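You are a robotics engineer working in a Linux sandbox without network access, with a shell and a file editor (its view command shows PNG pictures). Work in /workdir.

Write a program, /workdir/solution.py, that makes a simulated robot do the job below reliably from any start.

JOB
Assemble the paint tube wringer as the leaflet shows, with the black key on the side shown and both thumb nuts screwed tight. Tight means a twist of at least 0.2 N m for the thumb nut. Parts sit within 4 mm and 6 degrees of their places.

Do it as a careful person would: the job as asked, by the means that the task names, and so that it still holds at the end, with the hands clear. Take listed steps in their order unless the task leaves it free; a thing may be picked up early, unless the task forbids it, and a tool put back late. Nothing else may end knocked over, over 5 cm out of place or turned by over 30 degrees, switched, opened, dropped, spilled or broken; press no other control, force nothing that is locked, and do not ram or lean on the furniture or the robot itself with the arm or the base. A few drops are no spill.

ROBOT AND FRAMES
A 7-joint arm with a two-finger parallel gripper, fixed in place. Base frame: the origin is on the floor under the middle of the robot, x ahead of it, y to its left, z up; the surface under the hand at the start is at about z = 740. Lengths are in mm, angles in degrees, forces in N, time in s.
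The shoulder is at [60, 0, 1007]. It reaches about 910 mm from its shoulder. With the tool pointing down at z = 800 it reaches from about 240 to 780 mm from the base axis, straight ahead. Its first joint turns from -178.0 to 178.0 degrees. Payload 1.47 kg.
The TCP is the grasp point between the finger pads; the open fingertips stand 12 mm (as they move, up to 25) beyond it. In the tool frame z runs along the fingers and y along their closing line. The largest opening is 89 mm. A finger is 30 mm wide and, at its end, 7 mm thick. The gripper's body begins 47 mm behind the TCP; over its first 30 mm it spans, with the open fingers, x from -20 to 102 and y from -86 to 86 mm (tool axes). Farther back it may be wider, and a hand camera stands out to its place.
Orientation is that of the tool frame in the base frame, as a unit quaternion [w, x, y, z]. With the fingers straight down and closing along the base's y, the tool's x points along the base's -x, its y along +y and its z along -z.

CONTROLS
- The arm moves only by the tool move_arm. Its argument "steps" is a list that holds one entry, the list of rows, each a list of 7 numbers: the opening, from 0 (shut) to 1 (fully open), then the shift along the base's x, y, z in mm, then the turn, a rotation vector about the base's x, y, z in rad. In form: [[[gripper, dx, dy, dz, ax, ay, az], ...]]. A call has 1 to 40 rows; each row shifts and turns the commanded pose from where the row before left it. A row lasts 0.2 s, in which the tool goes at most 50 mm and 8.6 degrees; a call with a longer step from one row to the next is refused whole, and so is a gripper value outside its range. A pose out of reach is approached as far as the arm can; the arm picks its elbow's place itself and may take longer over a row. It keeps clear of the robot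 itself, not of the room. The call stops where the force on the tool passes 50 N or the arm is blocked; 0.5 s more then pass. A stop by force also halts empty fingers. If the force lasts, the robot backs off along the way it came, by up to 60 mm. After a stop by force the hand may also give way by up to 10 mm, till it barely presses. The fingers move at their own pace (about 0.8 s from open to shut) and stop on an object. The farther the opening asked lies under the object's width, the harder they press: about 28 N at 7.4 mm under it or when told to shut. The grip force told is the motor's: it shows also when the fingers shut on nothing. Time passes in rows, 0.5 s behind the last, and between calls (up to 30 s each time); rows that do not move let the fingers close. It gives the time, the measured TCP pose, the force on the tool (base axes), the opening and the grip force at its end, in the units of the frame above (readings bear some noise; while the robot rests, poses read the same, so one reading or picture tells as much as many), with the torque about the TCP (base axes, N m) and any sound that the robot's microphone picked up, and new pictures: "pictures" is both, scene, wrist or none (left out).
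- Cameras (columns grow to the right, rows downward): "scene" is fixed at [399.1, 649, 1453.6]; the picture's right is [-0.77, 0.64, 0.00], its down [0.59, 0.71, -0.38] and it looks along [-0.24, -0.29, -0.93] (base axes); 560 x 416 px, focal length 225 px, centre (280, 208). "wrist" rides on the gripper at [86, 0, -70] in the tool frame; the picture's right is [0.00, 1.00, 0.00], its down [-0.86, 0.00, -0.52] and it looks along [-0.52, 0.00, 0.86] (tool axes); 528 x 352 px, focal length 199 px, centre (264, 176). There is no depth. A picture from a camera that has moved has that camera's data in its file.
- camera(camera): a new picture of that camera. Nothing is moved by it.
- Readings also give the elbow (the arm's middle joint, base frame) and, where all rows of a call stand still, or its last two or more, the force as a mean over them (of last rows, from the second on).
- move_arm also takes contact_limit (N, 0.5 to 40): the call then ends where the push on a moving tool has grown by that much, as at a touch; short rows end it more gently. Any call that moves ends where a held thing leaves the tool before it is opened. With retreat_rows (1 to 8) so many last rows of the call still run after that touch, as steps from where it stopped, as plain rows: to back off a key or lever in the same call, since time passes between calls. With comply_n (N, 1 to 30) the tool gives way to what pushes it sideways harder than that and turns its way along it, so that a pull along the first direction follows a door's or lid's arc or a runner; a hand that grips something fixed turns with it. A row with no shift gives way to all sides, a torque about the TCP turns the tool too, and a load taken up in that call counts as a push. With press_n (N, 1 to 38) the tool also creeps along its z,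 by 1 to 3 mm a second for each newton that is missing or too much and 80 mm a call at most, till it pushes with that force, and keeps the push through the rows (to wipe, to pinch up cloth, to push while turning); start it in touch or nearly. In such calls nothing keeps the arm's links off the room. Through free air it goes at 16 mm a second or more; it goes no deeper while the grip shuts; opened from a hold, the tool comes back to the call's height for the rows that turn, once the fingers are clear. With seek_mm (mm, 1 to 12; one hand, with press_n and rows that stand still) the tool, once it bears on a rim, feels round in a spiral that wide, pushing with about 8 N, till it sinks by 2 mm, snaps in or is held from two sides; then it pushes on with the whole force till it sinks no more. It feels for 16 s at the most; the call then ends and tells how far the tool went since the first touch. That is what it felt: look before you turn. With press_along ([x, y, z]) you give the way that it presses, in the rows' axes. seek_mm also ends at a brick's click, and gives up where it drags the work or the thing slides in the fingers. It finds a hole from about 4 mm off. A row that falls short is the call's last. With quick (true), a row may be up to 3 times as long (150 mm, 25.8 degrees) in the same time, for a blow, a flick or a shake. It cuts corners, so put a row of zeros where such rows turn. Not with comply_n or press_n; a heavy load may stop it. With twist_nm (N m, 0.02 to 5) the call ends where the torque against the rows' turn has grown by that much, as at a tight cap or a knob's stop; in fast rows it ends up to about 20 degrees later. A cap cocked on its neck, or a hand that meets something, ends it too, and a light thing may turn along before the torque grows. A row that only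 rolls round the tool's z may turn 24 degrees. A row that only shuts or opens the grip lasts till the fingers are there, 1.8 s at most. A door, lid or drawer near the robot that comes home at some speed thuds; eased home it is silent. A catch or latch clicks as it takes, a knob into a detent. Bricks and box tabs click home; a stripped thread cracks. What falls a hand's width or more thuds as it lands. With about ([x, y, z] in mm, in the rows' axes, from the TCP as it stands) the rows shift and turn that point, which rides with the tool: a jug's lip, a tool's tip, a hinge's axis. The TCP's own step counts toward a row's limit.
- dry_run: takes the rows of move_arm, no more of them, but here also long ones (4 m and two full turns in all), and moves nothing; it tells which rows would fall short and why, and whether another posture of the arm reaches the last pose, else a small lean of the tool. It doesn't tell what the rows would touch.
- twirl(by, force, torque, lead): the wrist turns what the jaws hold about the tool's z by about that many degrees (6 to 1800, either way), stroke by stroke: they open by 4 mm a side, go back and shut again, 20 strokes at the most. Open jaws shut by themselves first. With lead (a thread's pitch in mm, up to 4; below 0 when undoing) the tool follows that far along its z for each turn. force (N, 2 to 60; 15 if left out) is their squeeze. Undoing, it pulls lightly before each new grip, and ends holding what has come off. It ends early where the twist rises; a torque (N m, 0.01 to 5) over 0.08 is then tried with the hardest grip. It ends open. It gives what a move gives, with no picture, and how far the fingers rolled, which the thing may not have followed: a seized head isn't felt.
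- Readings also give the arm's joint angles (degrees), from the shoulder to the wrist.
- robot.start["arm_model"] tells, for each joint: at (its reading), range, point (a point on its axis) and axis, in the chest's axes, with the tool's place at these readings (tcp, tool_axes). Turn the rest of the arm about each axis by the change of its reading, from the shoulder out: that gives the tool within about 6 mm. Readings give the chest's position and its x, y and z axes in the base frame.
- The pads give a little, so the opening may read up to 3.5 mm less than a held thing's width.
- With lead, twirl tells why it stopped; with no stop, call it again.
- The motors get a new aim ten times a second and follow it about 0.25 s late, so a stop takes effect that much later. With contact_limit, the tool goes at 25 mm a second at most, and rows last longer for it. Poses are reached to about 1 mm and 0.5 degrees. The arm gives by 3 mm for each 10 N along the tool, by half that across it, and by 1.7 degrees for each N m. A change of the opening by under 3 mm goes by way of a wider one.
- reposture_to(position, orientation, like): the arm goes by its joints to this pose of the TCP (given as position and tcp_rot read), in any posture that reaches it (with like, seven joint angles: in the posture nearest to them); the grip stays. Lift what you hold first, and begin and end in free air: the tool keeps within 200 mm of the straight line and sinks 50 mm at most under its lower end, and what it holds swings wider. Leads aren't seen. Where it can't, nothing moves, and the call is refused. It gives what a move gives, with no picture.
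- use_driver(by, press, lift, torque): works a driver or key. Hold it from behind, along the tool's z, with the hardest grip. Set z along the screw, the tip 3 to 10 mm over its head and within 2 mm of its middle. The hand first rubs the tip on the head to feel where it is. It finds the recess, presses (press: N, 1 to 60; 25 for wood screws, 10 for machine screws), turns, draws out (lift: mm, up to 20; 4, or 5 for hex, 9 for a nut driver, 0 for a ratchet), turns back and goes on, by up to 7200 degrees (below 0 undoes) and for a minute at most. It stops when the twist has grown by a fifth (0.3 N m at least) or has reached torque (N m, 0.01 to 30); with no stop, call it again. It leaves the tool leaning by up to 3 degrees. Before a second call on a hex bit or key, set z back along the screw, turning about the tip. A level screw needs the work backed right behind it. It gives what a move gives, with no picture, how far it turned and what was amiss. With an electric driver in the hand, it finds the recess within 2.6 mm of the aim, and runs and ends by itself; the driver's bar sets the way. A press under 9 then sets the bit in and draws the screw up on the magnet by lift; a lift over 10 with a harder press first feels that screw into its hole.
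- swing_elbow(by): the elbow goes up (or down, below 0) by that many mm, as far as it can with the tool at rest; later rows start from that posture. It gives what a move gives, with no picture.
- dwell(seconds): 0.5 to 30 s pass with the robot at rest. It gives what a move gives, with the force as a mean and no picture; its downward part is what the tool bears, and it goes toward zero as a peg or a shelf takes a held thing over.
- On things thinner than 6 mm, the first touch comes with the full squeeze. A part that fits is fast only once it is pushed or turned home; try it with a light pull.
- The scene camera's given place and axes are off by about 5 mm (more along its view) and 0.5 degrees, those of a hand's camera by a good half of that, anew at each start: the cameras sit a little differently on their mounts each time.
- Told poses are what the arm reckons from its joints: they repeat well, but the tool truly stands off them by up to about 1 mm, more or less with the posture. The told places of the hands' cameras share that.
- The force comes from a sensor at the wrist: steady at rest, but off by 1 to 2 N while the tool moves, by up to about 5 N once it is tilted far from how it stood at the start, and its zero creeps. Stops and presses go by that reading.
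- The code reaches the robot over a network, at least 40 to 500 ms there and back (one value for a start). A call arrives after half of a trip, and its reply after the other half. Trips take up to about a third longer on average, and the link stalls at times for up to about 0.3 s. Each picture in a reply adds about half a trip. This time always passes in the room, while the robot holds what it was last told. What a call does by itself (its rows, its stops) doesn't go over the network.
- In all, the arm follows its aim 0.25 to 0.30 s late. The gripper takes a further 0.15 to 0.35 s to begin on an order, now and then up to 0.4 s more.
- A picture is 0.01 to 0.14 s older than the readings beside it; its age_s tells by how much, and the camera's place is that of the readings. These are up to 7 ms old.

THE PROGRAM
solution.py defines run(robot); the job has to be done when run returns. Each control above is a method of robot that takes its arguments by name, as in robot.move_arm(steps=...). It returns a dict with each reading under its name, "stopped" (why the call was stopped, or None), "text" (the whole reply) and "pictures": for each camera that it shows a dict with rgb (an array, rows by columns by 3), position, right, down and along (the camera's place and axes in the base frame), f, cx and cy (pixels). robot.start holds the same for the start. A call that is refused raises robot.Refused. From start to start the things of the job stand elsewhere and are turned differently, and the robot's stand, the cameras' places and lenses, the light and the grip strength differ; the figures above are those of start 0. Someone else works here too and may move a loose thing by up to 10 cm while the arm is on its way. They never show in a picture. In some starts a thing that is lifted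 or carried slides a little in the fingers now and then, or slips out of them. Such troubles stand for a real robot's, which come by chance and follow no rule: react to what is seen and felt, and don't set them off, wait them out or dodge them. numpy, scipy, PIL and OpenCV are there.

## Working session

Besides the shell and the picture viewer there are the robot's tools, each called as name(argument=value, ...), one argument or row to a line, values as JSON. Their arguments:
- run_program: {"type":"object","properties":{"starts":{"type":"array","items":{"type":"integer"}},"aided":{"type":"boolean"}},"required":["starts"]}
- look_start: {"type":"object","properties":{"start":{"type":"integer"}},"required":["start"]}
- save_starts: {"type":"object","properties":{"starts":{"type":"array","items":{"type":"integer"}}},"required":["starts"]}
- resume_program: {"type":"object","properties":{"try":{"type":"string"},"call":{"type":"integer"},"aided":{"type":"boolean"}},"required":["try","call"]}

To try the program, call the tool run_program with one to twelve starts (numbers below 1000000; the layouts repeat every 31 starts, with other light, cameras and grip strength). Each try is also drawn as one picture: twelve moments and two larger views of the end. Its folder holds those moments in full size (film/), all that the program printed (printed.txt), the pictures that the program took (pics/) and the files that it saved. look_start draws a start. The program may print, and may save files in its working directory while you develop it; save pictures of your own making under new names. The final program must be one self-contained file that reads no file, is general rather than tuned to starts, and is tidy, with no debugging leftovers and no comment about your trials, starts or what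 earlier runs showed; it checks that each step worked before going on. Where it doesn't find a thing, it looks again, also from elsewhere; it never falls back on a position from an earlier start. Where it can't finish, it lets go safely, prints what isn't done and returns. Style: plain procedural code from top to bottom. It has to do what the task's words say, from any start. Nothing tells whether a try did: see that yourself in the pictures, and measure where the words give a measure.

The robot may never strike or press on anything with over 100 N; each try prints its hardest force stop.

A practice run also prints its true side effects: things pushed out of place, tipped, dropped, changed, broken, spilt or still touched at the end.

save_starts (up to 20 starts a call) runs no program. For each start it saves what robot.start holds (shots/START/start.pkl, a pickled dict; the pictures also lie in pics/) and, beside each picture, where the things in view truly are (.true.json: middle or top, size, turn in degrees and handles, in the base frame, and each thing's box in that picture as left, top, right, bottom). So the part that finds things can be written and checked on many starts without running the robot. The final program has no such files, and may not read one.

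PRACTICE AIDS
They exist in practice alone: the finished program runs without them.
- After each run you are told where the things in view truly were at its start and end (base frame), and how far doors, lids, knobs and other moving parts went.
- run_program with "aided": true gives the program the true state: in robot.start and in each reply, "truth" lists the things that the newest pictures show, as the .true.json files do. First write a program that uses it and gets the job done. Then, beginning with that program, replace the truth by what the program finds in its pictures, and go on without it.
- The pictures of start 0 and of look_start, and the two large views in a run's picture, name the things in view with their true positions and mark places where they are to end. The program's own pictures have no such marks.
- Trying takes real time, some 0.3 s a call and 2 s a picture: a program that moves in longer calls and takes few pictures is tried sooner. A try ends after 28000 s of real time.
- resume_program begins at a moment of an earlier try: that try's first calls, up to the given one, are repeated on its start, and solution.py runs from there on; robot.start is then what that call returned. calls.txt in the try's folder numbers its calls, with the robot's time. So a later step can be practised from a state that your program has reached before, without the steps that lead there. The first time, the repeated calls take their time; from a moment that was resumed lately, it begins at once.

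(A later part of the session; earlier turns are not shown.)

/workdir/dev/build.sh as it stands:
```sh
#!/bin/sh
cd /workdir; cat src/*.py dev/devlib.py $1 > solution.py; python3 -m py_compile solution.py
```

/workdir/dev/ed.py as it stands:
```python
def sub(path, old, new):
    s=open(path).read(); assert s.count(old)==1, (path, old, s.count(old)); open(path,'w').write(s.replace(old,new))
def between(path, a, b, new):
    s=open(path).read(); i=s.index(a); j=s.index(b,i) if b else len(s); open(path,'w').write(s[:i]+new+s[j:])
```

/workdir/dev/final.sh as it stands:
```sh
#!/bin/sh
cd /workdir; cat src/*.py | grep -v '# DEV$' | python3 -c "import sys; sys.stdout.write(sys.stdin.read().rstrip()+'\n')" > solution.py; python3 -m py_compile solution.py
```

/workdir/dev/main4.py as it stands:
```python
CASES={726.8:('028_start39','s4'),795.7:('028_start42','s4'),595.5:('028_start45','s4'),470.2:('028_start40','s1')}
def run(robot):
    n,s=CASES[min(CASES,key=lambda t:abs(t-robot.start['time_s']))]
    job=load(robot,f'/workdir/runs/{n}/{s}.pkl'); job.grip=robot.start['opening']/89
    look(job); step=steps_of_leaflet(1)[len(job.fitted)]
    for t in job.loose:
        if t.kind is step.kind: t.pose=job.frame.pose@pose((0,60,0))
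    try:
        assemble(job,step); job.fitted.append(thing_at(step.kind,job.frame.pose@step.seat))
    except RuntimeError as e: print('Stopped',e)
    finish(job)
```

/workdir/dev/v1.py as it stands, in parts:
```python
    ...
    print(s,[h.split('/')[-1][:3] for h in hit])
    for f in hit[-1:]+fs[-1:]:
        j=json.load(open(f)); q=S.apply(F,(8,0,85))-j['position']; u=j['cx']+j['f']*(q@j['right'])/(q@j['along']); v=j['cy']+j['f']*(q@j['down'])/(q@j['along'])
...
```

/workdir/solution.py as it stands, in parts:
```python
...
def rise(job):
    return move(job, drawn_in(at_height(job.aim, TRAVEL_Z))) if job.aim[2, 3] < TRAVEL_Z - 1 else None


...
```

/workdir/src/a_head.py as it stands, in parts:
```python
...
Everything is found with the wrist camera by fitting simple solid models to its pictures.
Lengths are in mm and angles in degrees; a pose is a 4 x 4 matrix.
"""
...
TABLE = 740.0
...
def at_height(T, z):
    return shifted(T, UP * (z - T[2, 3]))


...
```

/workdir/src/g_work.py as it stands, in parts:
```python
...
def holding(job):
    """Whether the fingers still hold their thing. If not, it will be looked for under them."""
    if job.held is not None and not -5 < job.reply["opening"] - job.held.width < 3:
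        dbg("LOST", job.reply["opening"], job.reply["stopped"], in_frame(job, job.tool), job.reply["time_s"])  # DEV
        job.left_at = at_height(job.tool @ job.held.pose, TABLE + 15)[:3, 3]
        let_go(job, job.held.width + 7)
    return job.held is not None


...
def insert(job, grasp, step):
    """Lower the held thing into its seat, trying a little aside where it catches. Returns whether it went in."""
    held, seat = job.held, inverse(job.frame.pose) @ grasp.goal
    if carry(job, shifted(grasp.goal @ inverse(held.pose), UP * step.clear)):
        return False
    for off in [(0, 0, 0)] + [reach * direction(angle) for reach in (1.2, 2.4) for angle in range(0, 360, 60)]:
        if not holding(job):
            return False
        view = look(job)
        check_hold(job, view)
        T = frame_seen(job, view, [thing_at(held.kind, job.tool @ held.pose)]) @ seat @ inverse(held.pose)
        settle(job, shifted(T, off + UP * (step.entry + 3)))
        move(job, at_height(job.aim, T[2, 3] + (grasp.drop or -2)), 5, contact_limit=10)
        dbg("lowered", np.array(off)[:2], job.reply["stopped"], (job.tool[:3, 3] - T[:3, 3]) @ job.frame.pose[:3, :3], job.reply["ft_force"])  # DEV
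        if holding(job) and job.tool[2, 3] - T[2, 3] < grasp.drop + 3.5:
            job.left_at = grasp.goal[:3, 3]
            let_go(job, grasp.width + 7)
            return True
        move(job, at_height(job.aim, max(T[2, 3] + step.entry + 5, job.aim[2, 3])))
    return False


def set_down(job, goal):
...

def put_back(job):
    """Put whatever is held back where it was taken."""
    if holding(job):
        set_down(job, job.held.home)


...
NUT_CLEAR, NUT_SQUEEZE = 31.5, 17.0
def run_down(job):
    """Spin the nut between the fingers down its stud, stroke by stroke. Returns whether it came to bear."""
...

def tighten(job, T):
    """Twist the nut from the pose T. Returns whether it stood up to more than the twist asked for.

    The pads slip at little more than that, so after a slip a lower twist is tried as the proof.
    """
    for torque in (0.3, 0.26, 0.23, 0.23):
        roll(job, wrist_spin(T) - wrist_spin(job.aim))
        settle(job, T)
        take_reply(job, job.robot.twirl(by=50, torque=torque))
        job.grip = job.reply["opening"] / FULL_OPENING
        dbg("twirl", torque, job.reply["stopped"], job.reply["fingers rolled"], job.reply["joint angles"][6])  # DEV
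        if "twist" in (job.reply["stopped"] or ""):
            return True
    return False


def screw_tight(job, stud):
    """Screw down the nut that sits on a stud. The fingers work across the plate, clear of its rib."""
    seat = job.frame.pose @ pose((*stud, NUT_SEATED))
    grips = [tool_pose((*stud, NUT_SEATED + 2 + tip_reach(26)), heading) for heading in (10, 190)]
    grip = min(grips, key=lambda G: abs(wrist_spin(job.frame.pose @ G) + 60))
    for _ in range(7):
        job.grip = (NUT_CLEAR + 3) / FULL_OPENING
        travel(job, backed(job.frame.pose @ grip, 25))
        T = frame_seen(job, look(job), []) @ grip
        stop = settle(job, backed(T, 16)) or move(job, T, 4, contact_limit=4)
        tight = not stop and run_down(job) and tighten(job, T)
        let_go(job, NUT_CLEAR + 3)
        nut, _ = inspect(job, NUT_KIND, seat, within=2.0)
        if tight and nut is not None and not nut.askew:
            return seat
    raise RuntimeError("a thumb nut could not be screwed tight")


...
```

```bash
cd /workdir && cp solution.py dev/old/solution_034.py && python3 - <<'E'
import sys; sys.path.insert(0,'dev')
from ed import sub
p='src/g_work.py'
sub(p,'''        job.left_at = at_height(job.tool @ job.held.pose, TABLE + 15)[:3, 3]
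''','''        print(f"The {job.held.kind.name} is not in the fingers; looking for it again.")
        job.left_at = at_height(job.tool @ job.held.pose, TABLE + 15)[:3, 3]
''')
sub(p,'''def tighten(job, T):
    """Twist the nut from the pose T. Returns whether it stood up to more than the twist asked for.

    The pads slip at little more than that, so after a slip a lower twist is tried as the proof.
    """
    for torque in (0.3, 0.26, 0.23, 0.23):
''','''def tighten(job, T, least):
    """Twist the nut from the pose T. Returns the twist that it stood up to, or 0.

    The pads may slip at the first twist; lower ones, down to least, are then tried as the proof.
    """
    for torque in (0.3, 0.26, 0.23, least):
''')
sub(p,'''            return True
    return False


def screw_tight''','''            return torque
    return 0


def screw_tight''')
sub(p,'''    for _ in range(7):
        job.grip = (NUT_CLEAR + 3)''','''    for least in np.linspace(0.23, 0.21, 7).tolist():
        job.grip = (NUT_CLEAR + 3)''')
sub(p,'''        tight = not stop and run_down(job) and tighten(job, T)
''','''        twist = not stop and run_down(job) and tighten(job, T, least)
''')
sub(p,'''        if tight and nut is not None and not nut.askew:
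''','''        if twist and nut is not None and not nut.askew:
            print(f"A thumb nut is down on the plate and stands a twist of {twist:.2f} N m.")
''')
sub(p,'''        put_back(job)
    rise(job)
''','''        with suppress(robot.Refused):
            put_back(job)
    rise(job)
''')
sub('src/a_head.py','Lengths are in mm and angles in degrees;','Lengths are in mm, angles in degrees and twists in N m;')
E
sh dev/build.sh dev/main4.py; echo built
```

```text
built
```

resume_program(
  try="028_start45",
  call=237,
  aided=true,
)

```text
start 45: the program ran to its end; ended at 924 s after 109 calls; force stops 0; side effects: none; picture: runs/035_start45/film.png
truly, at the start (base frame, mm): rimmed roller middle [233.0, 709.0, 767.0], turned -61.0 degrees; key roller middle [306.0, 734.0, 767.0], turned -61.0 degrees; bearing block middle [347.0, 323.0, 756.0], turned 4.0 degrees; bearing block middle [540.0, 279.0, 756.0], turned 127.0 degrees; bridge plate middle [586.0, 463.0, 752.0], turned 89.0 degrees; thumb nut middle [307.0, 600.0, 747.0], turned -106.0 degrees; thumb nut middle [521.0, 219.0, 747.0], turned 115.0 degrees
truly, at the end (base frame, mm): rimmed roller middle [406.0, 512.0, 775.0], turned -45.0 degrees; key roller middle [413.0, 502.0, 801.0], turned -45.0 degrees; bearing block middle [370.0, 547.0, 822.0], turned 135.0 degrees; bridge plate middle [406.0, 512.0, 852.0], turned -45.0 degrees; thumb nut middle [307.0, 600.0, 747.0], turned -106.0 degrees; thumb nut middle [521.0, 219.0, 747.0], turned 115.0 degrees; roller cradle middle [265.0, 728.0, 754.0], turned -61.0 degrees; leaflet middle [591.0, 764.0, 873.0], turned -46.0 degrees
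                                                                                                                                                                                                                                                                                                                                                                                                                                                                                                                                                                                                                                                                                                                                                                                                                                                                                                                                                                                                                                                                                                                                                                                                                                                                                                                                                                                                                                                                                                                                                                                                                                                                                                                                                                                                                                                                                                                                                                                                                                                                                                                                                                                                                                                                                                                                                                                                                                                                                                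                                                             
END fitted 5 t 924.1 real 415 cpu 106
```

resume_program(
  try="028_start40",
  call=122,
  aided=true,
)

```text
start 40: the program ran to its end; ended at 748 s after 73 calls; force stops 0; side effects: none; picture: runs/036_start40/film.png
truly, at the start (base frame, mm): rimmed roller middle [220.0, 565.0, 767.0], turned -16.0 degrees; key roller middle [253.0, 635.0, 767.0], turned -16.0 degrees; bearing block middle [337.0, 405.0, 756.0], turned 109.0 degrees; bearing block middle [547.0, 639.0, 756.0], turned 5.0 degrees; bridge plate middle [516.0, 241.0, 752.0], turned -44.0 degrees; thumb nut middle [502.0, 605.0, 747.0], turned -121.0 degrees; thumb nut middle [471.0, 362.0, 747.0], turned -51.0 degrees; roller cradle middle [230.0, 602.0, 754.0], turned -16.0 degrees
truly, at the end (base frame, mm): rimmed roller middle [440.0, 548.0, 775.0], turned -45.0 degrees; key roller middle [449.0, 539.0, 801.0], turned -45.0 degrees; bearing block middle [337.0, 405.0, 756.0], turned 109.0 degrees; bearing block middle [547.0, 639.0, 756.0], turned 5.0 degrees; bridge plate middle [516.0, 241.0, 752.0], turned -44.0 degrees; thumb nut middle [483.0, 624.0, 747.0], turned -170.0 degrees; thumb nut middle [471.0, 362.0, 747.0], turned -51.0 degrees; roller cradle middle [219.0, 606.0, 754.0], turned -20.0 degrees; leaflet middle [609.0, 801.0, 873.0], turned -54.0 degrees
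                                                                                                                                                                                                                                                                                                                                                                                                                                                                                                                                                                                                                                                                                                                                                                                                                                                                                                                                                                                                                                                                                                                                                                                                                                                                                                                                                                                                                                                                                                                                                                                                                                                                                                                                                                                                                                                                                                                                                                                                                                                                                                                                                                                                                                                                                                                                                                                                                                                                                                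                                                             
END fitted 2 t 747.4 real 396 cpu 159
```

resume_program(
  try="028_start39",
  call=282,
  aided=true,
)

```text
start 39: the program ran to its end; ended at 1049 s after 91 calls; force stops 0; side effects: none; picture: runs/037_start39/film.png
truly, at the start (base frame, mm): rimmed roller middle [204.0, 578.0, 767.0], turned -27.0 degrees; key roller middle [250.0, 640.0, 767.0], turned -27.0 degrees; bearing block middle [563.0, 306.0, 756.0], turned -23.0 degrees; bearing block middle [392.0, 283.0, 756.0], turned 91.0 degrees; bridge plate middle [563.0, 450.0, 752.0], turned -130.0 degrees; thumb nut middle [497.0, 634.0, 747.0], turned 34.0 degrees; thumb nut middle [287.0, 348.0, 747.0], turned -96.0 degrees; roller cradle middle [221.0, 612.0, 754.0], turned -27.0 degrees
truly, at the end (base frame, mm): rimmed roller middle [405.0, 512.0, 775.0], turned -45.0 degrees; key roller middle [414.0, 503.0, 801.0], turned -45.0 degrees; bridge plate middle [405.0, 512.0, 852.0], turned -45.0 degrees; thumb nut middle [497.0, 634.0, 747.0], turned 34.0 degrees; thumb nut middle [287.0, 348.0, 747.0], turned -96.0 degrees; roller cradle middle [221.0, 612.0, 754.0], turned -27.0 degrees; leaflet middle [579.0, 759.0, 873.0], turned -44.0 degrees
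                                                                                                                                                                                                                                                                                                                                                                                                                                                                                                                                                                                                                                                                                                                                                                                                                                                                                                                                                                                                                                                                                                                                                                                                                                                                                                                                                                                                                                                                                                                                                                                                                                                                                                                                                                                                                                                                                                                                                                                                                                                                                                                                                                                                                                                                                                                                                                                                                                                                                                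                                                            
END fitted 5 t 1048.4 real 891 cpu 133
```

```bash
cd /workdir && sh dev/final.sh && wc solution.py && grep -n "dbg\|DEV\|note(\|save(\|open(\|truth\|pickle" solution.py; python3 - <<'E'
import ast,re
src=open('solution.py').read(); tree=ast.parse(src)
names=[n.id for n in ast.walk(tree) if isinstance(n,ast.Name) and isinstance(n.ctx,ast.Load)]
top=[]
for n in tree.body:
    if isinstance(n,ast.FunctionDef): top.append(n.name)
    elif isinstance(n,ast.Assign): top+=[m.id for t in n.targets for m in ast.walk(t) if isinstance(m,ast.Name)]
    elif isinstance(n,(ast.Import,ast.ImportFrom)): top+=[a.asname or a.name for a in n.names]
print('unused top-level:',[t for t in top if t not in names])
for f in [n for n in ast.walk(tree) if isinstance(n,ast.FunctionDef)]:
    st={m.id for m in ast.walk(f) if isinstance(m,ast.Name) and isinstance(m.ctx,ast.Store)}|{a.arg for a in f.args.args}
    ld={m.id for m in ast.walk(f) if isinstance(m,ast.Name) and isinstance(m.ctx,ast.Load)}
    u=st-ld-{'_'}
    if u and f.name!='make_kind': print(f.name,u)
import builtins
allst={m.id for m in ast.walk(tree) if isinstance(m,ast.Name) and isinstance(m.ctx,ast.Store)}|{a.arg for a in ast.walk(tree) if isinstance(a,ast.arg)}|{n.name for n in ast.walk(tree) if isinstance(n,(ast.FunctionDef,ast.ExceptHandler))}|set(top)
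print('undefined:',{n for n in names if n not in allst and not hasattr(builtins,n)})
print('longest line',max(map(len,src.splitlines())))
E
tail -75 solution.py
```

```text
 1471  9677 71914 solution.py
unused top-level: ['run']
screen_off {'blind'}
undefined: set()
longest line 134
        if stop or job.reply["opening"] < 22:
            break
    set_opening(job, NUT_CLEAR)
    return bool(stop)


def tighten(job, T, least):
    """Twist the nut from the pose T. Returns the twist that it stood up to, or 0.

    The pads may slip at the first twist; lower ones, down to least, are then tried as the proof.
    """
    for torque in (0.3, 0.26, 0.23, least):
        roll(job, wrist_spin(T) - wrist_spin(job.aim))
        settle(job, T)
        take_reply(job, job.robot.twirl(by=50, torque=torque))
        job.grip = job.reply["opening"] / FULL_OPENING
        if "twist" in (job.reply["stopped"] or ""):
            return torque
    return 0


def screw_tight(job, stud):
    """Screw down the nut that sits on a stud. The fingers work across the plate, clear of its rib."""
    seat = job.frame.pose @ pose((*stud, NUT_SEATED))
    grips = [tool_pose((*stud, NUT_SEATED + 2 + tip_reach(26)), heading) for heading in (10, 190)]
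    grip = min(grips, key=lambda G: abs(wrist_spin(job.frame.pose @ G) + 60))
    for least in np.linspace(0.23, 0.21, 7).tolist():
        job.grip = (NUT_CLEAR + 3) / FULL_OPENING
        travel(job, backed(job.frame.pose @ grip, 25))
        T = frame_seen(job, look(job), []) @ grip
        stop = settle(job, backed(T, 16)) or move(job, T, 4, contact_limit=4)
        twist = not stop and run_down(job) and tighten(job, T, least)
        let_go(job, NUT_CLEAR + 3)
        nut, _ = inspect(job, NUT_KIND, seat, within=2.0)
        if twist and nut is not None and not nut.askew:
            print(f"A thumb nut is down on the plate and stands a twist of {twist:.2f} N m.")
            return seat
    raise RuntimeError("a thumb nut could not be screwed tight")


# ---------------------------------------------------------------- the job

def steps_of_leaflet(key_side):
    """Each part with its seat in the frame, and three heights above that seat: the one to come in at,
    the one at which it begins to enter, and the most from which it may be let go."""
    rows = [(RIMMED_KIND, pose(UP * 34), 105, 82, 22), (KEY_KIND, pose(UP * 60, UP * (90 - 90 * key_side)), 79, 54, 10)]
    rows += [(BLOCK_KIND, pose((x, 0, 81.5)), 45, 35, 6) for x in (50, -50)]
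    rows += [(PLATE_KIND, pose(UP * POST_TOP), 33, 21, 0)]
    rows += [(NUT_KIND, pose((*stud, NUT_SET_ON)), 18, 9, 0) for stud in STUDS]
    return [SimpleNamespace(kind=kind, seat=seat, clear=clear, entry=entry, drop=drop)
            for kind, seat, clear, entry, drop in rows]


def run(robot):
    job = SimpleNamespace(robot=robot, grip=1.0, mount=np.eye(4), bias=np.eye(4), tool_from_camera=None,
                          loose=[], fitted=[], held=None, left_at=None)
    take_reply(job, robot.start)
    try:
        views = find_frame(job)
        views += calibrate(job, views)
        job.leaflet = find_leaflet(job, views)
        take_stock(job, views, job.frame.pose[:3, 3], 420)
        steps = steps_of_leaflet(read_key_side(job))
        bring_forward(job, steps)
        for step in steps:
            assemble(job, step)
            seat = screw_tight(job, step.seat[:2, 3]) if step.kind is NUT_KIND else job.frame.pose @ step.seat
            job.fitted.append(thing_at(step.kind, seat))
        print("The wringer is assembled and both thumb nuts are tight.")
    except Exception as trouble:
        left = [step.kind.name for step in steps_of_leaflet(1)[len(job.fitted):]]
        print(f"Stopped: {trouble}. Not fitted: {', '.join(left)}.")
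        with suppress(robot.Refused):
            put_back(job)
    rise(job)
```

run_program(
  starts=[74,75,76,77,78,79,80,81,82,83,84,85],
  aided=false,
)

```text
start 74: the program ran to its end; ended at 1201 s after 422 calls; force stops 0; side effects: none; picture: runs/038_start74/film.png
truly, at the start (base frame, mm): rimmed roller middle [194.0, 514.0, 767.0], turned -32.0 degrees; key roller middle [246.0, 572.0, 767.0], turned -32.0 degrees; bearing block middle [308.0, 311.0, 756.0], turned -132.0 degrees; bearing block middle [565.0, 378.0, 756.0], turned 169.0 degrees; bridge plate middle [656.0, 320.0, 752.0], turned 141.0 degrees; thumb nut middle [361.0, 337.0, 747.0], turned 131.0 degrees; thumb nut middle [526.0, 464.0, 747.0], turned -86.0 degrees
truly, at the end (base frame, mm): rimmed roller middle [440.0, 405.0, 775.0], turned -45.0 degrees; key roller middle [450.0, 397.0, 801.0], turned -45.0 degrees; bearing block middle [405.0, 441.0, 822.0], turned -46.0 degrees; bridge plate middle [440.0, 405.0, 852.0], turned 135.0 degrees; thumb nut middle [417.0, 453.0, 853.0], turned 110.0 degrees; thumb nut middle [464.0, 358.0, 853.0], turned -109.0 degrees; roller cradle middle [215.0, 547.0, 754.0], turned -32.0 degrees; leaflet middle [721.0, 552.0, 873.0], turned -42.0 degrees; lake canvas middle [122.0, 710.0, 751.0], turned 45.0 degrees; mountain canvas middle [180.0, 768.0, 751.0], turned -135.0 degrees; cloud canvas middle [64.0, 652.0, 751.0], turned -45.0 degrees
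The key roller is not in the fingers; looking for it again.
The key roller is not in the fingers; looking for it again.
The key roller is not in the fingers; looking for it again.
A thumb nut is down on the plate and stands a twist of 0.23 N m.
A thumb nut is down on the plate and stands a twist of 0.23 N m.
The wringer is assembled and both thumb nuts are tight.

start 75: the program ran to its end; ended at 762 s after 309 calls; force stops 0; side effects: none; picture: runs/038_start75/film.png
truly, at the start (base frame, mm): rimmed roller middle [630.0, 239.0, 767.0], turned -100.0 degrees; key roller middle [703.0, 213.0, 767.0], turned -100.0 degrees; bearing block middle [563.0, -123.0, 756.0], turned 51.0 degrees; bearing block middle [695.0, 90.0, 756.0], turned 162.0 degrees; bridge plate middle [458.0, -242.0, 752.0], turned 152.0 degrees; thumb nut middle [495.0, -155.0, 747.0], turned -34.0 degrees; thumb nut middle [688.0, -36.0, 747.0], turned 98.0 degrees
truly, at the end (base frame, mm): rimmed roller middle [598.0, 24.0, 775.0], turned -90.0 degrees; key roller middle [597.0, 12.0, 801.0], turned -90.0 degrees; bearing block middle [599.0, 74.0, 822.0], turned 90.0 degrees; bridge plate middle [597.0, 26.0, 852.0], turned -90.0 degrees; thumb nut middle [615.0, 75.0, 853.0], turned -26.0 degrees; thumb nut middle [581.0, -25.0, 853.0], turned 74.0 degrees; roller cradle middle [668.0, 233.0, 754.0], turned -100.0 degrees; leaflet middle [926.0, 85.0, 873.0], turned -90.0 degrees; lake canvas middle [588.0, 466.0, 751.0], turned 0.0 degrees; mountain canvas middle [670.0, 466.0, 751.0], turned 180.0 degrees; cloud canvas middle [506.0, 466.0, 751.0], turned -90.0 degrees
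A thumb nut is down on the plate and stands a twist of 0.30 N m.
A thumb nut is down on the plate and stands a twist of 0.26 N m.
The wringer is assembled and both thumb nuts are tight.

start 76: the program ran to its end; ended at 831 s after 328 calls; force stops 0; side effects: none; picture: runs/038_start76/film.png
truly, at the start (base frame, mm): rimmed roller middle [233.0, 709.0, 767.0], turned -61.0 degrees; key roller middle [306.0, 734.0, 767.0], turned -61.0 degrees; bearing block middle [347.0, 323.0, 756.0], turned 4.0 degrees; bearing block middle [540.0, 279.0, 756.0], turned 127.0 degrees; bridge plate middle [586.0, 463.0, 752.0], turned 89.0 degrees; thumb nut middle [306.0, 600.0, 747.0], turned -106.0 degrees; thumb nut middle [521.0, 219.0, 747.0], turned 115.0 degrees
truly, at the end (base frame, mm): rimmed roller middle [405.0, 510.0, 775.0], turned -45.0 degrees; key roller middle [414.0, 502.0, 801.0], turned -45.0 degrees; bridge plate middle [404.0, 512.0, 852.0], turned 135.0 degrees; thumb nut middle [428.0, 464.0, 853.0], turned -142.0 degrees; thumb nut middle [382.0, 559.0, 853.0], turned 126.0 degrees; roller cradle middle [266.0, 727.0, 754.0], turned -62.0 degrees; leaflet middle [591.0, 765.0, 873.0], turned -46.0 degrees; lake canvas middle [86.0, 816.0, 751.0], turned 45.0 degrees; mountain canvas middle [144.0, 874.0, 751.0], turned -135.0 degrees; cloud canvas middle [28.0, 758.0, 751.0], turned -45.0 degrees
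The bearing block is not in the fingers; looking for it again.
A thumb nut is down on the plate and stands a twist of 0.26 N m.
A thumb nut is down on the plate and stands a twist of 0.26 N m.
The wringer is assembled and both thumb nuts are tight.

start 77: the program ran to its end; ended at 968 s after 353 calls; force stops 0; side effects: none; picture: runs/038_start77/film.png
truly, at the start (base frame, mm): rimmed roller middle [234.0, 651.0, 767.0], turned -59.0 degrees; key roller middle [306.0, 679.0, 767.0], turned -59.0 degrees; bearing block middle [316.0, 298.0, 756.0], turned 30.0 degrees; bearing block middle [481.0, 567.0, 756.0], turned 42.0 degrees; bridge plate middle [507.0, 463.0, 752.0], turned -115.0 degrees; thumb nut middle [491.0, 268.0, 747.0], turned 68.0 degrees; thumb nut middle [281.0, 378.0, 747.0], turned 31.0 degrees
truly, at the end (base frame, mm): rimmed roller middle [369.0, 476.0, 775.0], turned -45.0 degrees; key roller middle [379.0, 467.0, 801.0], turned -45.0 degrees; bridge plate middle [369.0, 476.0, 852.0], turned -45.0 degrees; thumb nut middle [346.0, 523.0, 853.0], turned 81.0 degrees; thumb nut middle [393.0, 429.0, 853.0], turned 11.0 degrees; roller cradle middle [267.0, 671.0, 754.0], turned -59.0 degrees; leaflet middle [479.0, 762.0, 873.0], turned -43.0 degrees; lake canvas middle [51.0, 781.0, 751.0], turned 45.0 degrees; mountain canvas middle [109.0, 839.0, 751.0], turned -135.0 degrees; cloud canvas middle [-7.0, 723.0, 751.0], turned -45.0 degrees
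The bearing block is not in the fingers; looking for it again.
A thumb nut is down on the plate and stands a twist of 0.23 N m.
A thumb nut is down on the plate and stands a twist of 0.23 N m.
The wringer is assembled and both thumb nuts are tight.

start 78: the program ran to its end; ended at 791 s after 298 calls; force stops 0; side effects: none; picture: runs/038_start78/film.png
truly, at the start (base frame, mm): rimmed roller middle [87.0, 646.0, 767.0], turned -65.0 degrees; key roller middle [162.0, 666.0, 767.0], turned -65.0 degrees; bearing block middle [558.0, 347.0, 756.0], turned -130.0 degrees; bearing block middle [396.0, 372.0, 756.0], turned -69.0 degrees; bridge plate middle [481.0, 566.0, 752.0], turned 131.0 degrees; thumb nut middle [252.0, 304.0, 747.0], turned 150.0 degrees; thumb nut middle [496.0, 401.0, 747.0], turned 104.0 degrees
truly, at the end (base frame, mm): rimmed roller middle [335.0, 511.0, 775.0], turned -45.0 degrees; key roller middle [343.0, 503.0, 801.0], turned -45.0 degrees; bearing block middle [299.0, 547.0, 822.0], turned -45.0 degrees; bridge plate middle [334.0, 512.0, 852.0], turned 135.0 degrees; thumb nut middle [311.0, 559.0, 853.0], turned 142.0 degrees; thumb nut middle [358.0, 464.0, 853.0], turned 95.0 degrees; roller cradle middle [121.0, 662.0, 754.0], turned -65.0 degrees; leaflet middle [621.0, 680.0, 873.0], turned -46.0 degrees; lake canvas middle [15.0, 816.0, 751.0], turned 45.0 degrees; mountain canvas middle [73.0, 874.0, 751.0], turned -135.0 degrees; cloud canvas middle [-43.0, 758.0, 751.0], turned -45.0 degrees
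A thumb nut is down on the plate and stands a twist of 0.30 N m.
A thumb nut is down on the plate and stands a twist of 0.26 N m.
The wringer is assembled and both thumb nuts are tight.

start 79: the program ran to its end; ended at 763 s after 317 calls; force stops 0; side effects: none; picture: runs/038_start79/film.png
truly, at the start (base frame, mm): rimmed roller middle [175.0, 634.0, 767.0], turned -50.0 degrees; key roller middle [242.0, 672.0, 767.0], turned -50.0 degrees; bearing block middle [446.0, 405.0, 756.0], turned 58.0 degrees; bearing block middle [465.0, 240.0, 756.0], turned -60.0 degrees; bridge plate middle [579.0, 412.0, 752.0], turned 71.0 degrees; thumb nut middle [376.0, 372.0, 747.0], turned -110.0 degrees; thumb nut middle [292.0, 300.0, 747.0], turned 33.0 degrees; blank canvas middle [773.0, 101.0, 793.0], turned -45.0 degrees
truly, at the end (base frame, mm): rimmed roller middle [298.0, 476.0, 775.0], turned -45.0 degrees; key roller middle [308.0, 467.0, 801.0], turned -45.0 degrees; bridge plate middle [298.0, 476.0, 852.0], turned 135.0 degrees; thumb nut middle [322.0, 429.0, 853.0], turned -119.0 degrees; thumb nut middle [276.0, 523.0, 853.0], turned 26.0 degrees; roller cradle middle [204.0, 657.0, 754.0], turned -50.0 degrees; leaflet middle [457.0, 742.0, 873.0], turned -51.0 degrees; lake canvas middle [-20.0, 781.0, 751.0], turned 45.0 degrees; mountain canvas middle [38.0, 839.0, 751.0], turned -135.0 degrees; cloud canvas middle [-78.0, 723.0, 751.0], turned -45.0 degrees
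A thumb nut is down on the plate and stands a twist of 0.30 N m.
A thumb nut is down on the plate and stands a twist of 0.30 N m.
The wringer is assembled and both thumb nuts are tight.

start 80: the program ran to its end; ended at 788 s after 352 calls; force stops 0; side effects: none; picture: runs/038_start80/film.png
truly, at the start (base frame, mm): rimmed roller middle [236.0, 596.0, 767.0], turned -75.0 degrees; key roller middle [313.0, 604.0, 767.0], turned -75.0 degrees; bearing block middle [467.0, 463.0, 756.0], turned 132.0 degrees; bearing block middle [610.0, 233.0, 756.0], turned 3.0 degrees; bridge plate middle [441.0, 137.0, 752.0], turned -17.0 degrees; thumb nut middle [576.0, 326.0, 747.0], turned 101.0 degrees; thumb nut middle [493.0, 406.0, 747.0], turned -74.0 degrees; cloud canvas middle [-7.0, 652.0, 751.0], turned -45.0 degrees
truly, at the end (base frame, mm): rimmed roller middle [371.0, 405.0, 775.0], turned -45.0 degrees; key roller middle [379.0, 396.0, 801.0], turned -45.0 degrees; bridge plate middle [370.0, 406.0, 852.0], turned -45.0 degrees; thumb nut middle [346.0, 453.0, 853.0], turned 110.0 degrees; thumb nut middle [393.0, 358.0, 853.0], turned 51.0 degrees; roller cradle middle [272.0, 606.0, 754.0], turned -75.0 degrees; leaflet middle [554.0, 680.0, 873.0], turned -47.0 degrees; lake canvas middle [51.0, 710.0, 751.0], turned 45.0 degrees; mountain canvas middle [109.0, 768.0, 751.0], turned -135.0 degrees; cloud canvas middle [-7.0, 652.0, 751.0], turned -45.0 degrees
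The thumb nut is not in the fingers; looking for it again.
A thumb nut is down on the plate and stands a twist of 0.30 N m.
A thumb nut is down on the plate and stands a twist of 0.26 N m.
The wringer is assembled and both thumb nuts are tight.

start 81: the program ran to its end; ended at 962 s after 416 calls; force stops 0; side effects: none; picture: runs/038_start81/film.png
truly, at the start (base frame, mm): rimmed roller middle [469.0, 568.0, 767.0], turned -88.0 degrees; key roller middle [546.0, 558.0, 767.0], turned -88.0 degrees; bearing block middle [563.0, 202.0, 756.0], turned -109.0 degrees; bearing block middle [690.0, 466.0, 756.0], turned 40.0 degrees; bridge plate middle [643.0, 150.0, 752.0], turned 95.0 degrees; thumb nut middle [414.0, 150.0, 747.0], turned 70.0 degrees; thumb nut middle [635.0, 352.0, 747.0], turned 176.0 degrees
truly, at the end (base frame, mm): rimmed roller middle [548.0, 324.0, 775.0], turned -90.0 degrees; key roller middle [549.0, 312.0, 801.0], turned -90.0 degrees; bearing block middle [549.0, 274.0, 822.0], turned -90.0 degrees; bridge plate middle [548.0, 326.0, 852.0], turned 90.0 degrees; thumb nut middle [565.0, 375.0, 853.0], turned 67.0 degrees; thumb nut middle [531.0, 275.0, 853.0], turned 151.0 degrees; roller cradle middle [507.0, 570.0, 754.0], turned -88.0 degrees; leaflet middle [857.0, 329.0, 873.0], turned -90.0 degrees; lake canvas middle [538.0, 766.0, 751.0], turned 0.0 degrees; mountain canvas middle [620.0, 766.0, 751.0], turned 180.0 degrees; cloud canvas middle [456.0, 766.0, 751.0], turned -90.0 degrees
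The bridge plate is not in the fingers; looking for it again.
A thumb nut is down on the plate and stands a twist of 0.23 N m.
A thumb nut is down on the plate and stands a twist of 0.23 N m.
The wringer is assembled and both thumb nuts are tight.

start 82: the program ran to its end; ended at 842 s after 344 calls; force stops 0; side effects: none; picture: runs/038_start82/film.png
truly, at the start (base frame, mm): rimmed roller middle [102.0, 637.0, 767.0], turned -11.0 degrees; key roller middle [129.0, 709.0, 767.0], turned -11.0 degrees; bearing block middle [356.0, 350.0, 756.0], turned -160.0 degrees; bearing block middle [349.0, 407.0, 756.0], turned -154.0 degrees; bridge plate middle [593.0, 483.0, 752.0], turned 176.0 degrees; thumb nut middle [405.0, 562.0, 747.0], turned -66.0 degrees; thumb nut middle [91.0, 495.0, 747.0], turned 86.0 degrees; roller cradle middle [109.0, 674.0, 754.0], turned -11.0 degrees
truly, at the end (base frame, mm): rimmed roller middle [299.0, 547.0, 775.0], turned -45.0 degrees; key roller middle [307.0, 538.0, 801.0], turned -45.0 degrees; bridge plate middle [298.0, 547.0, 852.0], turned 135.0 degrees; thumb nut middle [322.0, 499.0, 853.0], turned -91.0 degrees; thumb nut middle [276.0, 594.0, 853.0], turned 48.0 degrees; roller cradle middle [109.0, 674.0, 754.0], turned -12.0 degrees; leaflet middle [460.0, 807.0, 873.0], turned -36.0 degrees; lake canvas middle [-20.0, 851.0, 751.0], turned 45.0 degrees; mountain canvas middle [38.0, 909.0, 751.0], turned -135.0 degrees; cloud canvas middle [-78.0, 793.0, 751.0], turned -45.0 degrees
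A thumb nut is down on the plate and stands a twist of 0.30 N m.
A thumb nut is down on the plate and stands a twist of 0.30 N m.
The wringer is assembled and both thumb nuts are tight.

start 83: the program ran to its end; ended at 964 s after 467 calls; force stops 0; side effects: none; picture: runs/038_start83/film.png
truly, at the start (base frame, mm): rimmed roller middle [257.0, 646.0, 767.0], turned -30.0 degrees; key roller middle [306.0, 705.0, 767.0], turned -30.0 degrees; bearing block middle [264.0, 416.0, 756.0], turned -167.0 degrees; bearing block middle [443.0, 553.0, 756.0], turned 81.0 degrees; bridge plate middle [503.0, 341.0, 752.0], turned 13.0 degrees; thumb nut middle [280.0, 342.0, 747.0], turned -174.0 degrees; thumb nut middle [534.0, 536.0, 747.0], turned -129.0 degrees
truly, at the end (base frame, mm): rimmed roller middle [369.0, 476.0, 775.0], turned -45.0 degrees; key roller middle [379.0, 467.0, 801.0], turned -45.0 degrees; bearing block middle [335.0, 511.0, 822.0], turned 135.0 degrees; bridge plate middle [370.0, 477.0, 852.0], turned -45.0 degrees; thumb nut middle [393.0, 429.0, 853.0], turned 160.0 degrees; thumb nut middle [346.0, 523.0, 853.0], turned -139.0 degrees; roller cradle middle [276.0, 679.0, 754.0], turned -30.0 degrees; leaflet middle [555.0, 745.0, 873.0], turned -48.0 degrees; lake canvas middle [51.0, 781.0, 751.0], turned 45.0 degrees; mountain canvas middle [109.0, 839.0, 751.0], turned -135.0 degrees; cloud canvas middle [-7.0, 723.0, 751.0], turned -45.0 degrees
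The rimmed roller is not in the fingers; looking for it again.
The bridge plate is not in the fingers; looking for it again.
A thumb nut is down on the plate and stands a twist of 0.30 N m.
A thumb nut is down on the plate and stands a twist of 0.23 N m.
The wringer is assembled and both thumb nuts are tight.

start 84: the program ran to its end; ended at 805 s after 301 calls; force stops 0; side effects: none; picture: runs/038_start84/film.png
truly, at the start (base frame, mm): rimmed roller middle [189.0, 658.0, 767.0], turned -65.0 degrees; key roller middle [264.0, 679.0, 767.0], turned -65.0 degrees; bearing block middle [213.0, 452.0, 756.0], turned -80.0 degrees; bearing block middle [505.0, 451.0, 756.0], turned 88.0 degrees; bridge plate middle [424.0, 574.0, 752.0], turned 77.0 degrees; thumb nut middle [362.0, 378.0, 747.0], turned 27.0 degrees; thumb nut middle [500.0, 355.0, 747.0], turned 175.0 degrees
truly, at the end (base frame, mm): rimmed roller middle [335.0, 511.0, 775.0], turned -45.0 degrees; key roller middle [345.0, 502.0, 801.0], turned -45.0 degrees; bridge plate middle [333.0, 512.0, 852.0], turned 135.0 degrees; thumb nut middle [358.0, 464.0, 853.0], turned 1.0 degrees; thumb nut middle [311.0, 559.0, 853.0], turned -179.0 degrees; roller cradle middle [224.0, 675.0, 754.0], turned -65.0 degrees; leaflet middle [542.0, 737.0, 873.0], turned -50.0 degrees; lake canvas middle [15.0, 816.0, 751.0], turned 45.0 degrees; mountain canvas middle [73.0, 874.0, 751.0], turned -135.0 degrees; cloud canvas middle [-43.0, 758.0, 751.0], turned -45.0 degrees
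A thumb nut is down on the plate and stands a twist of 0.30 N m.
A thumb nut is down on the plate and stands a twist of 0.30 N m.
The wringer is assembled and both thumb nuts are tight.

start 85: the program ran to its end; ended at 1134 s after 420 calls; force stops 0; side effects: none; picture: runs/038_start85/film.png
truly, at the start (base frame, mm): rimmed roller middle [593.0, 314.0, 767.0], turned -120.0 degrees; key roller middle [653.0, 264.0, 767.0], turned -120.0 degrees; bearing block middle [674.0, 24.0, 756.0], turned 148.0 degrees; bearing block middle [485.0, -67.0, 756.0], turned 59.0 degrees; bridge plate middle [717.0, -83.0, 752.0], turned 59.0 degrees; thumb nut middle [619.0, -158.0, 747.0], turned 63.0 degrees; thumb nut middle [384.0, -151.0, 747.0], turned 41.0 degrees; roller cradle middle [626.0, 295.0, 754.0], turned -120.0 degrees
truly, at the end (base frame, mm): rimmed roller middle [599.0, 74.0, 775.0], turned -90.0 degrees; key roller middle [598.0, 62.0, 801.0], turned -90.0 degrees; bearing block middle [598.0, 26.0, 822.0], turned 90.0 degrees; bridge plate middle [597.0, 76.0, 852.0], turned 90.0 degrees; thumb nut middle [581.0, 25.0, 853.0], turned 55.0 degrees; thumb nut middle [615.0, 125.0, 853.0], turned 69.0 degrees; roller cradle middle [626.0, 295.0, 754.0], turned -120.0 degrees; leaflet middle [934.0, 49.0, 873.0], turned -90.0 degrees; lake canvas middle [588.0, 516.0, 751.0], turned 0.0 degrees; mountain canvas middle [670.0, 516.0, 751.0], turned 180.0 degrees; cloud canvas middle [506.0, 516.0, 751.0], turned -90.0 degrees
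A thumb nut is down on the plate and stands a twist of 0.23 N m.
A thumb nut is down on the plate and stands a twist of 0.23 N m.
The wringer is assembled and both thumb nuts are tight.
```

```bash
cd /workdir; cp solution.py dev/old/solution_038.py; sed -i 's/for f in hit\[-1:\]+fs\[-1:\]/for f in hit[1:2]+fs[-1:]/' dev/v1.py && python3 dev/v1.py 038 74:440.5,405,-45 75:598,25,-90 76:405,511,-45 77:370,476,-45 78:334,512,-45 79:299,476,-45 80:370,405,-45 81:548,325,-90 82:299,547,-45 83:370,476,-45 84:334,512,-45 85:598,75,-90
```

```text
74 ['236', '238']
75 ['170', '172']
76 ['182', '184']
77 ['208', '210']
78 ['161', '163']
79 ['187', '189']
80 ['188', '191']
81 ['188', '191']
82 ['172', '175']
83 ['308', '310']
84 ['172', '175']
85 ['198', '200']
```

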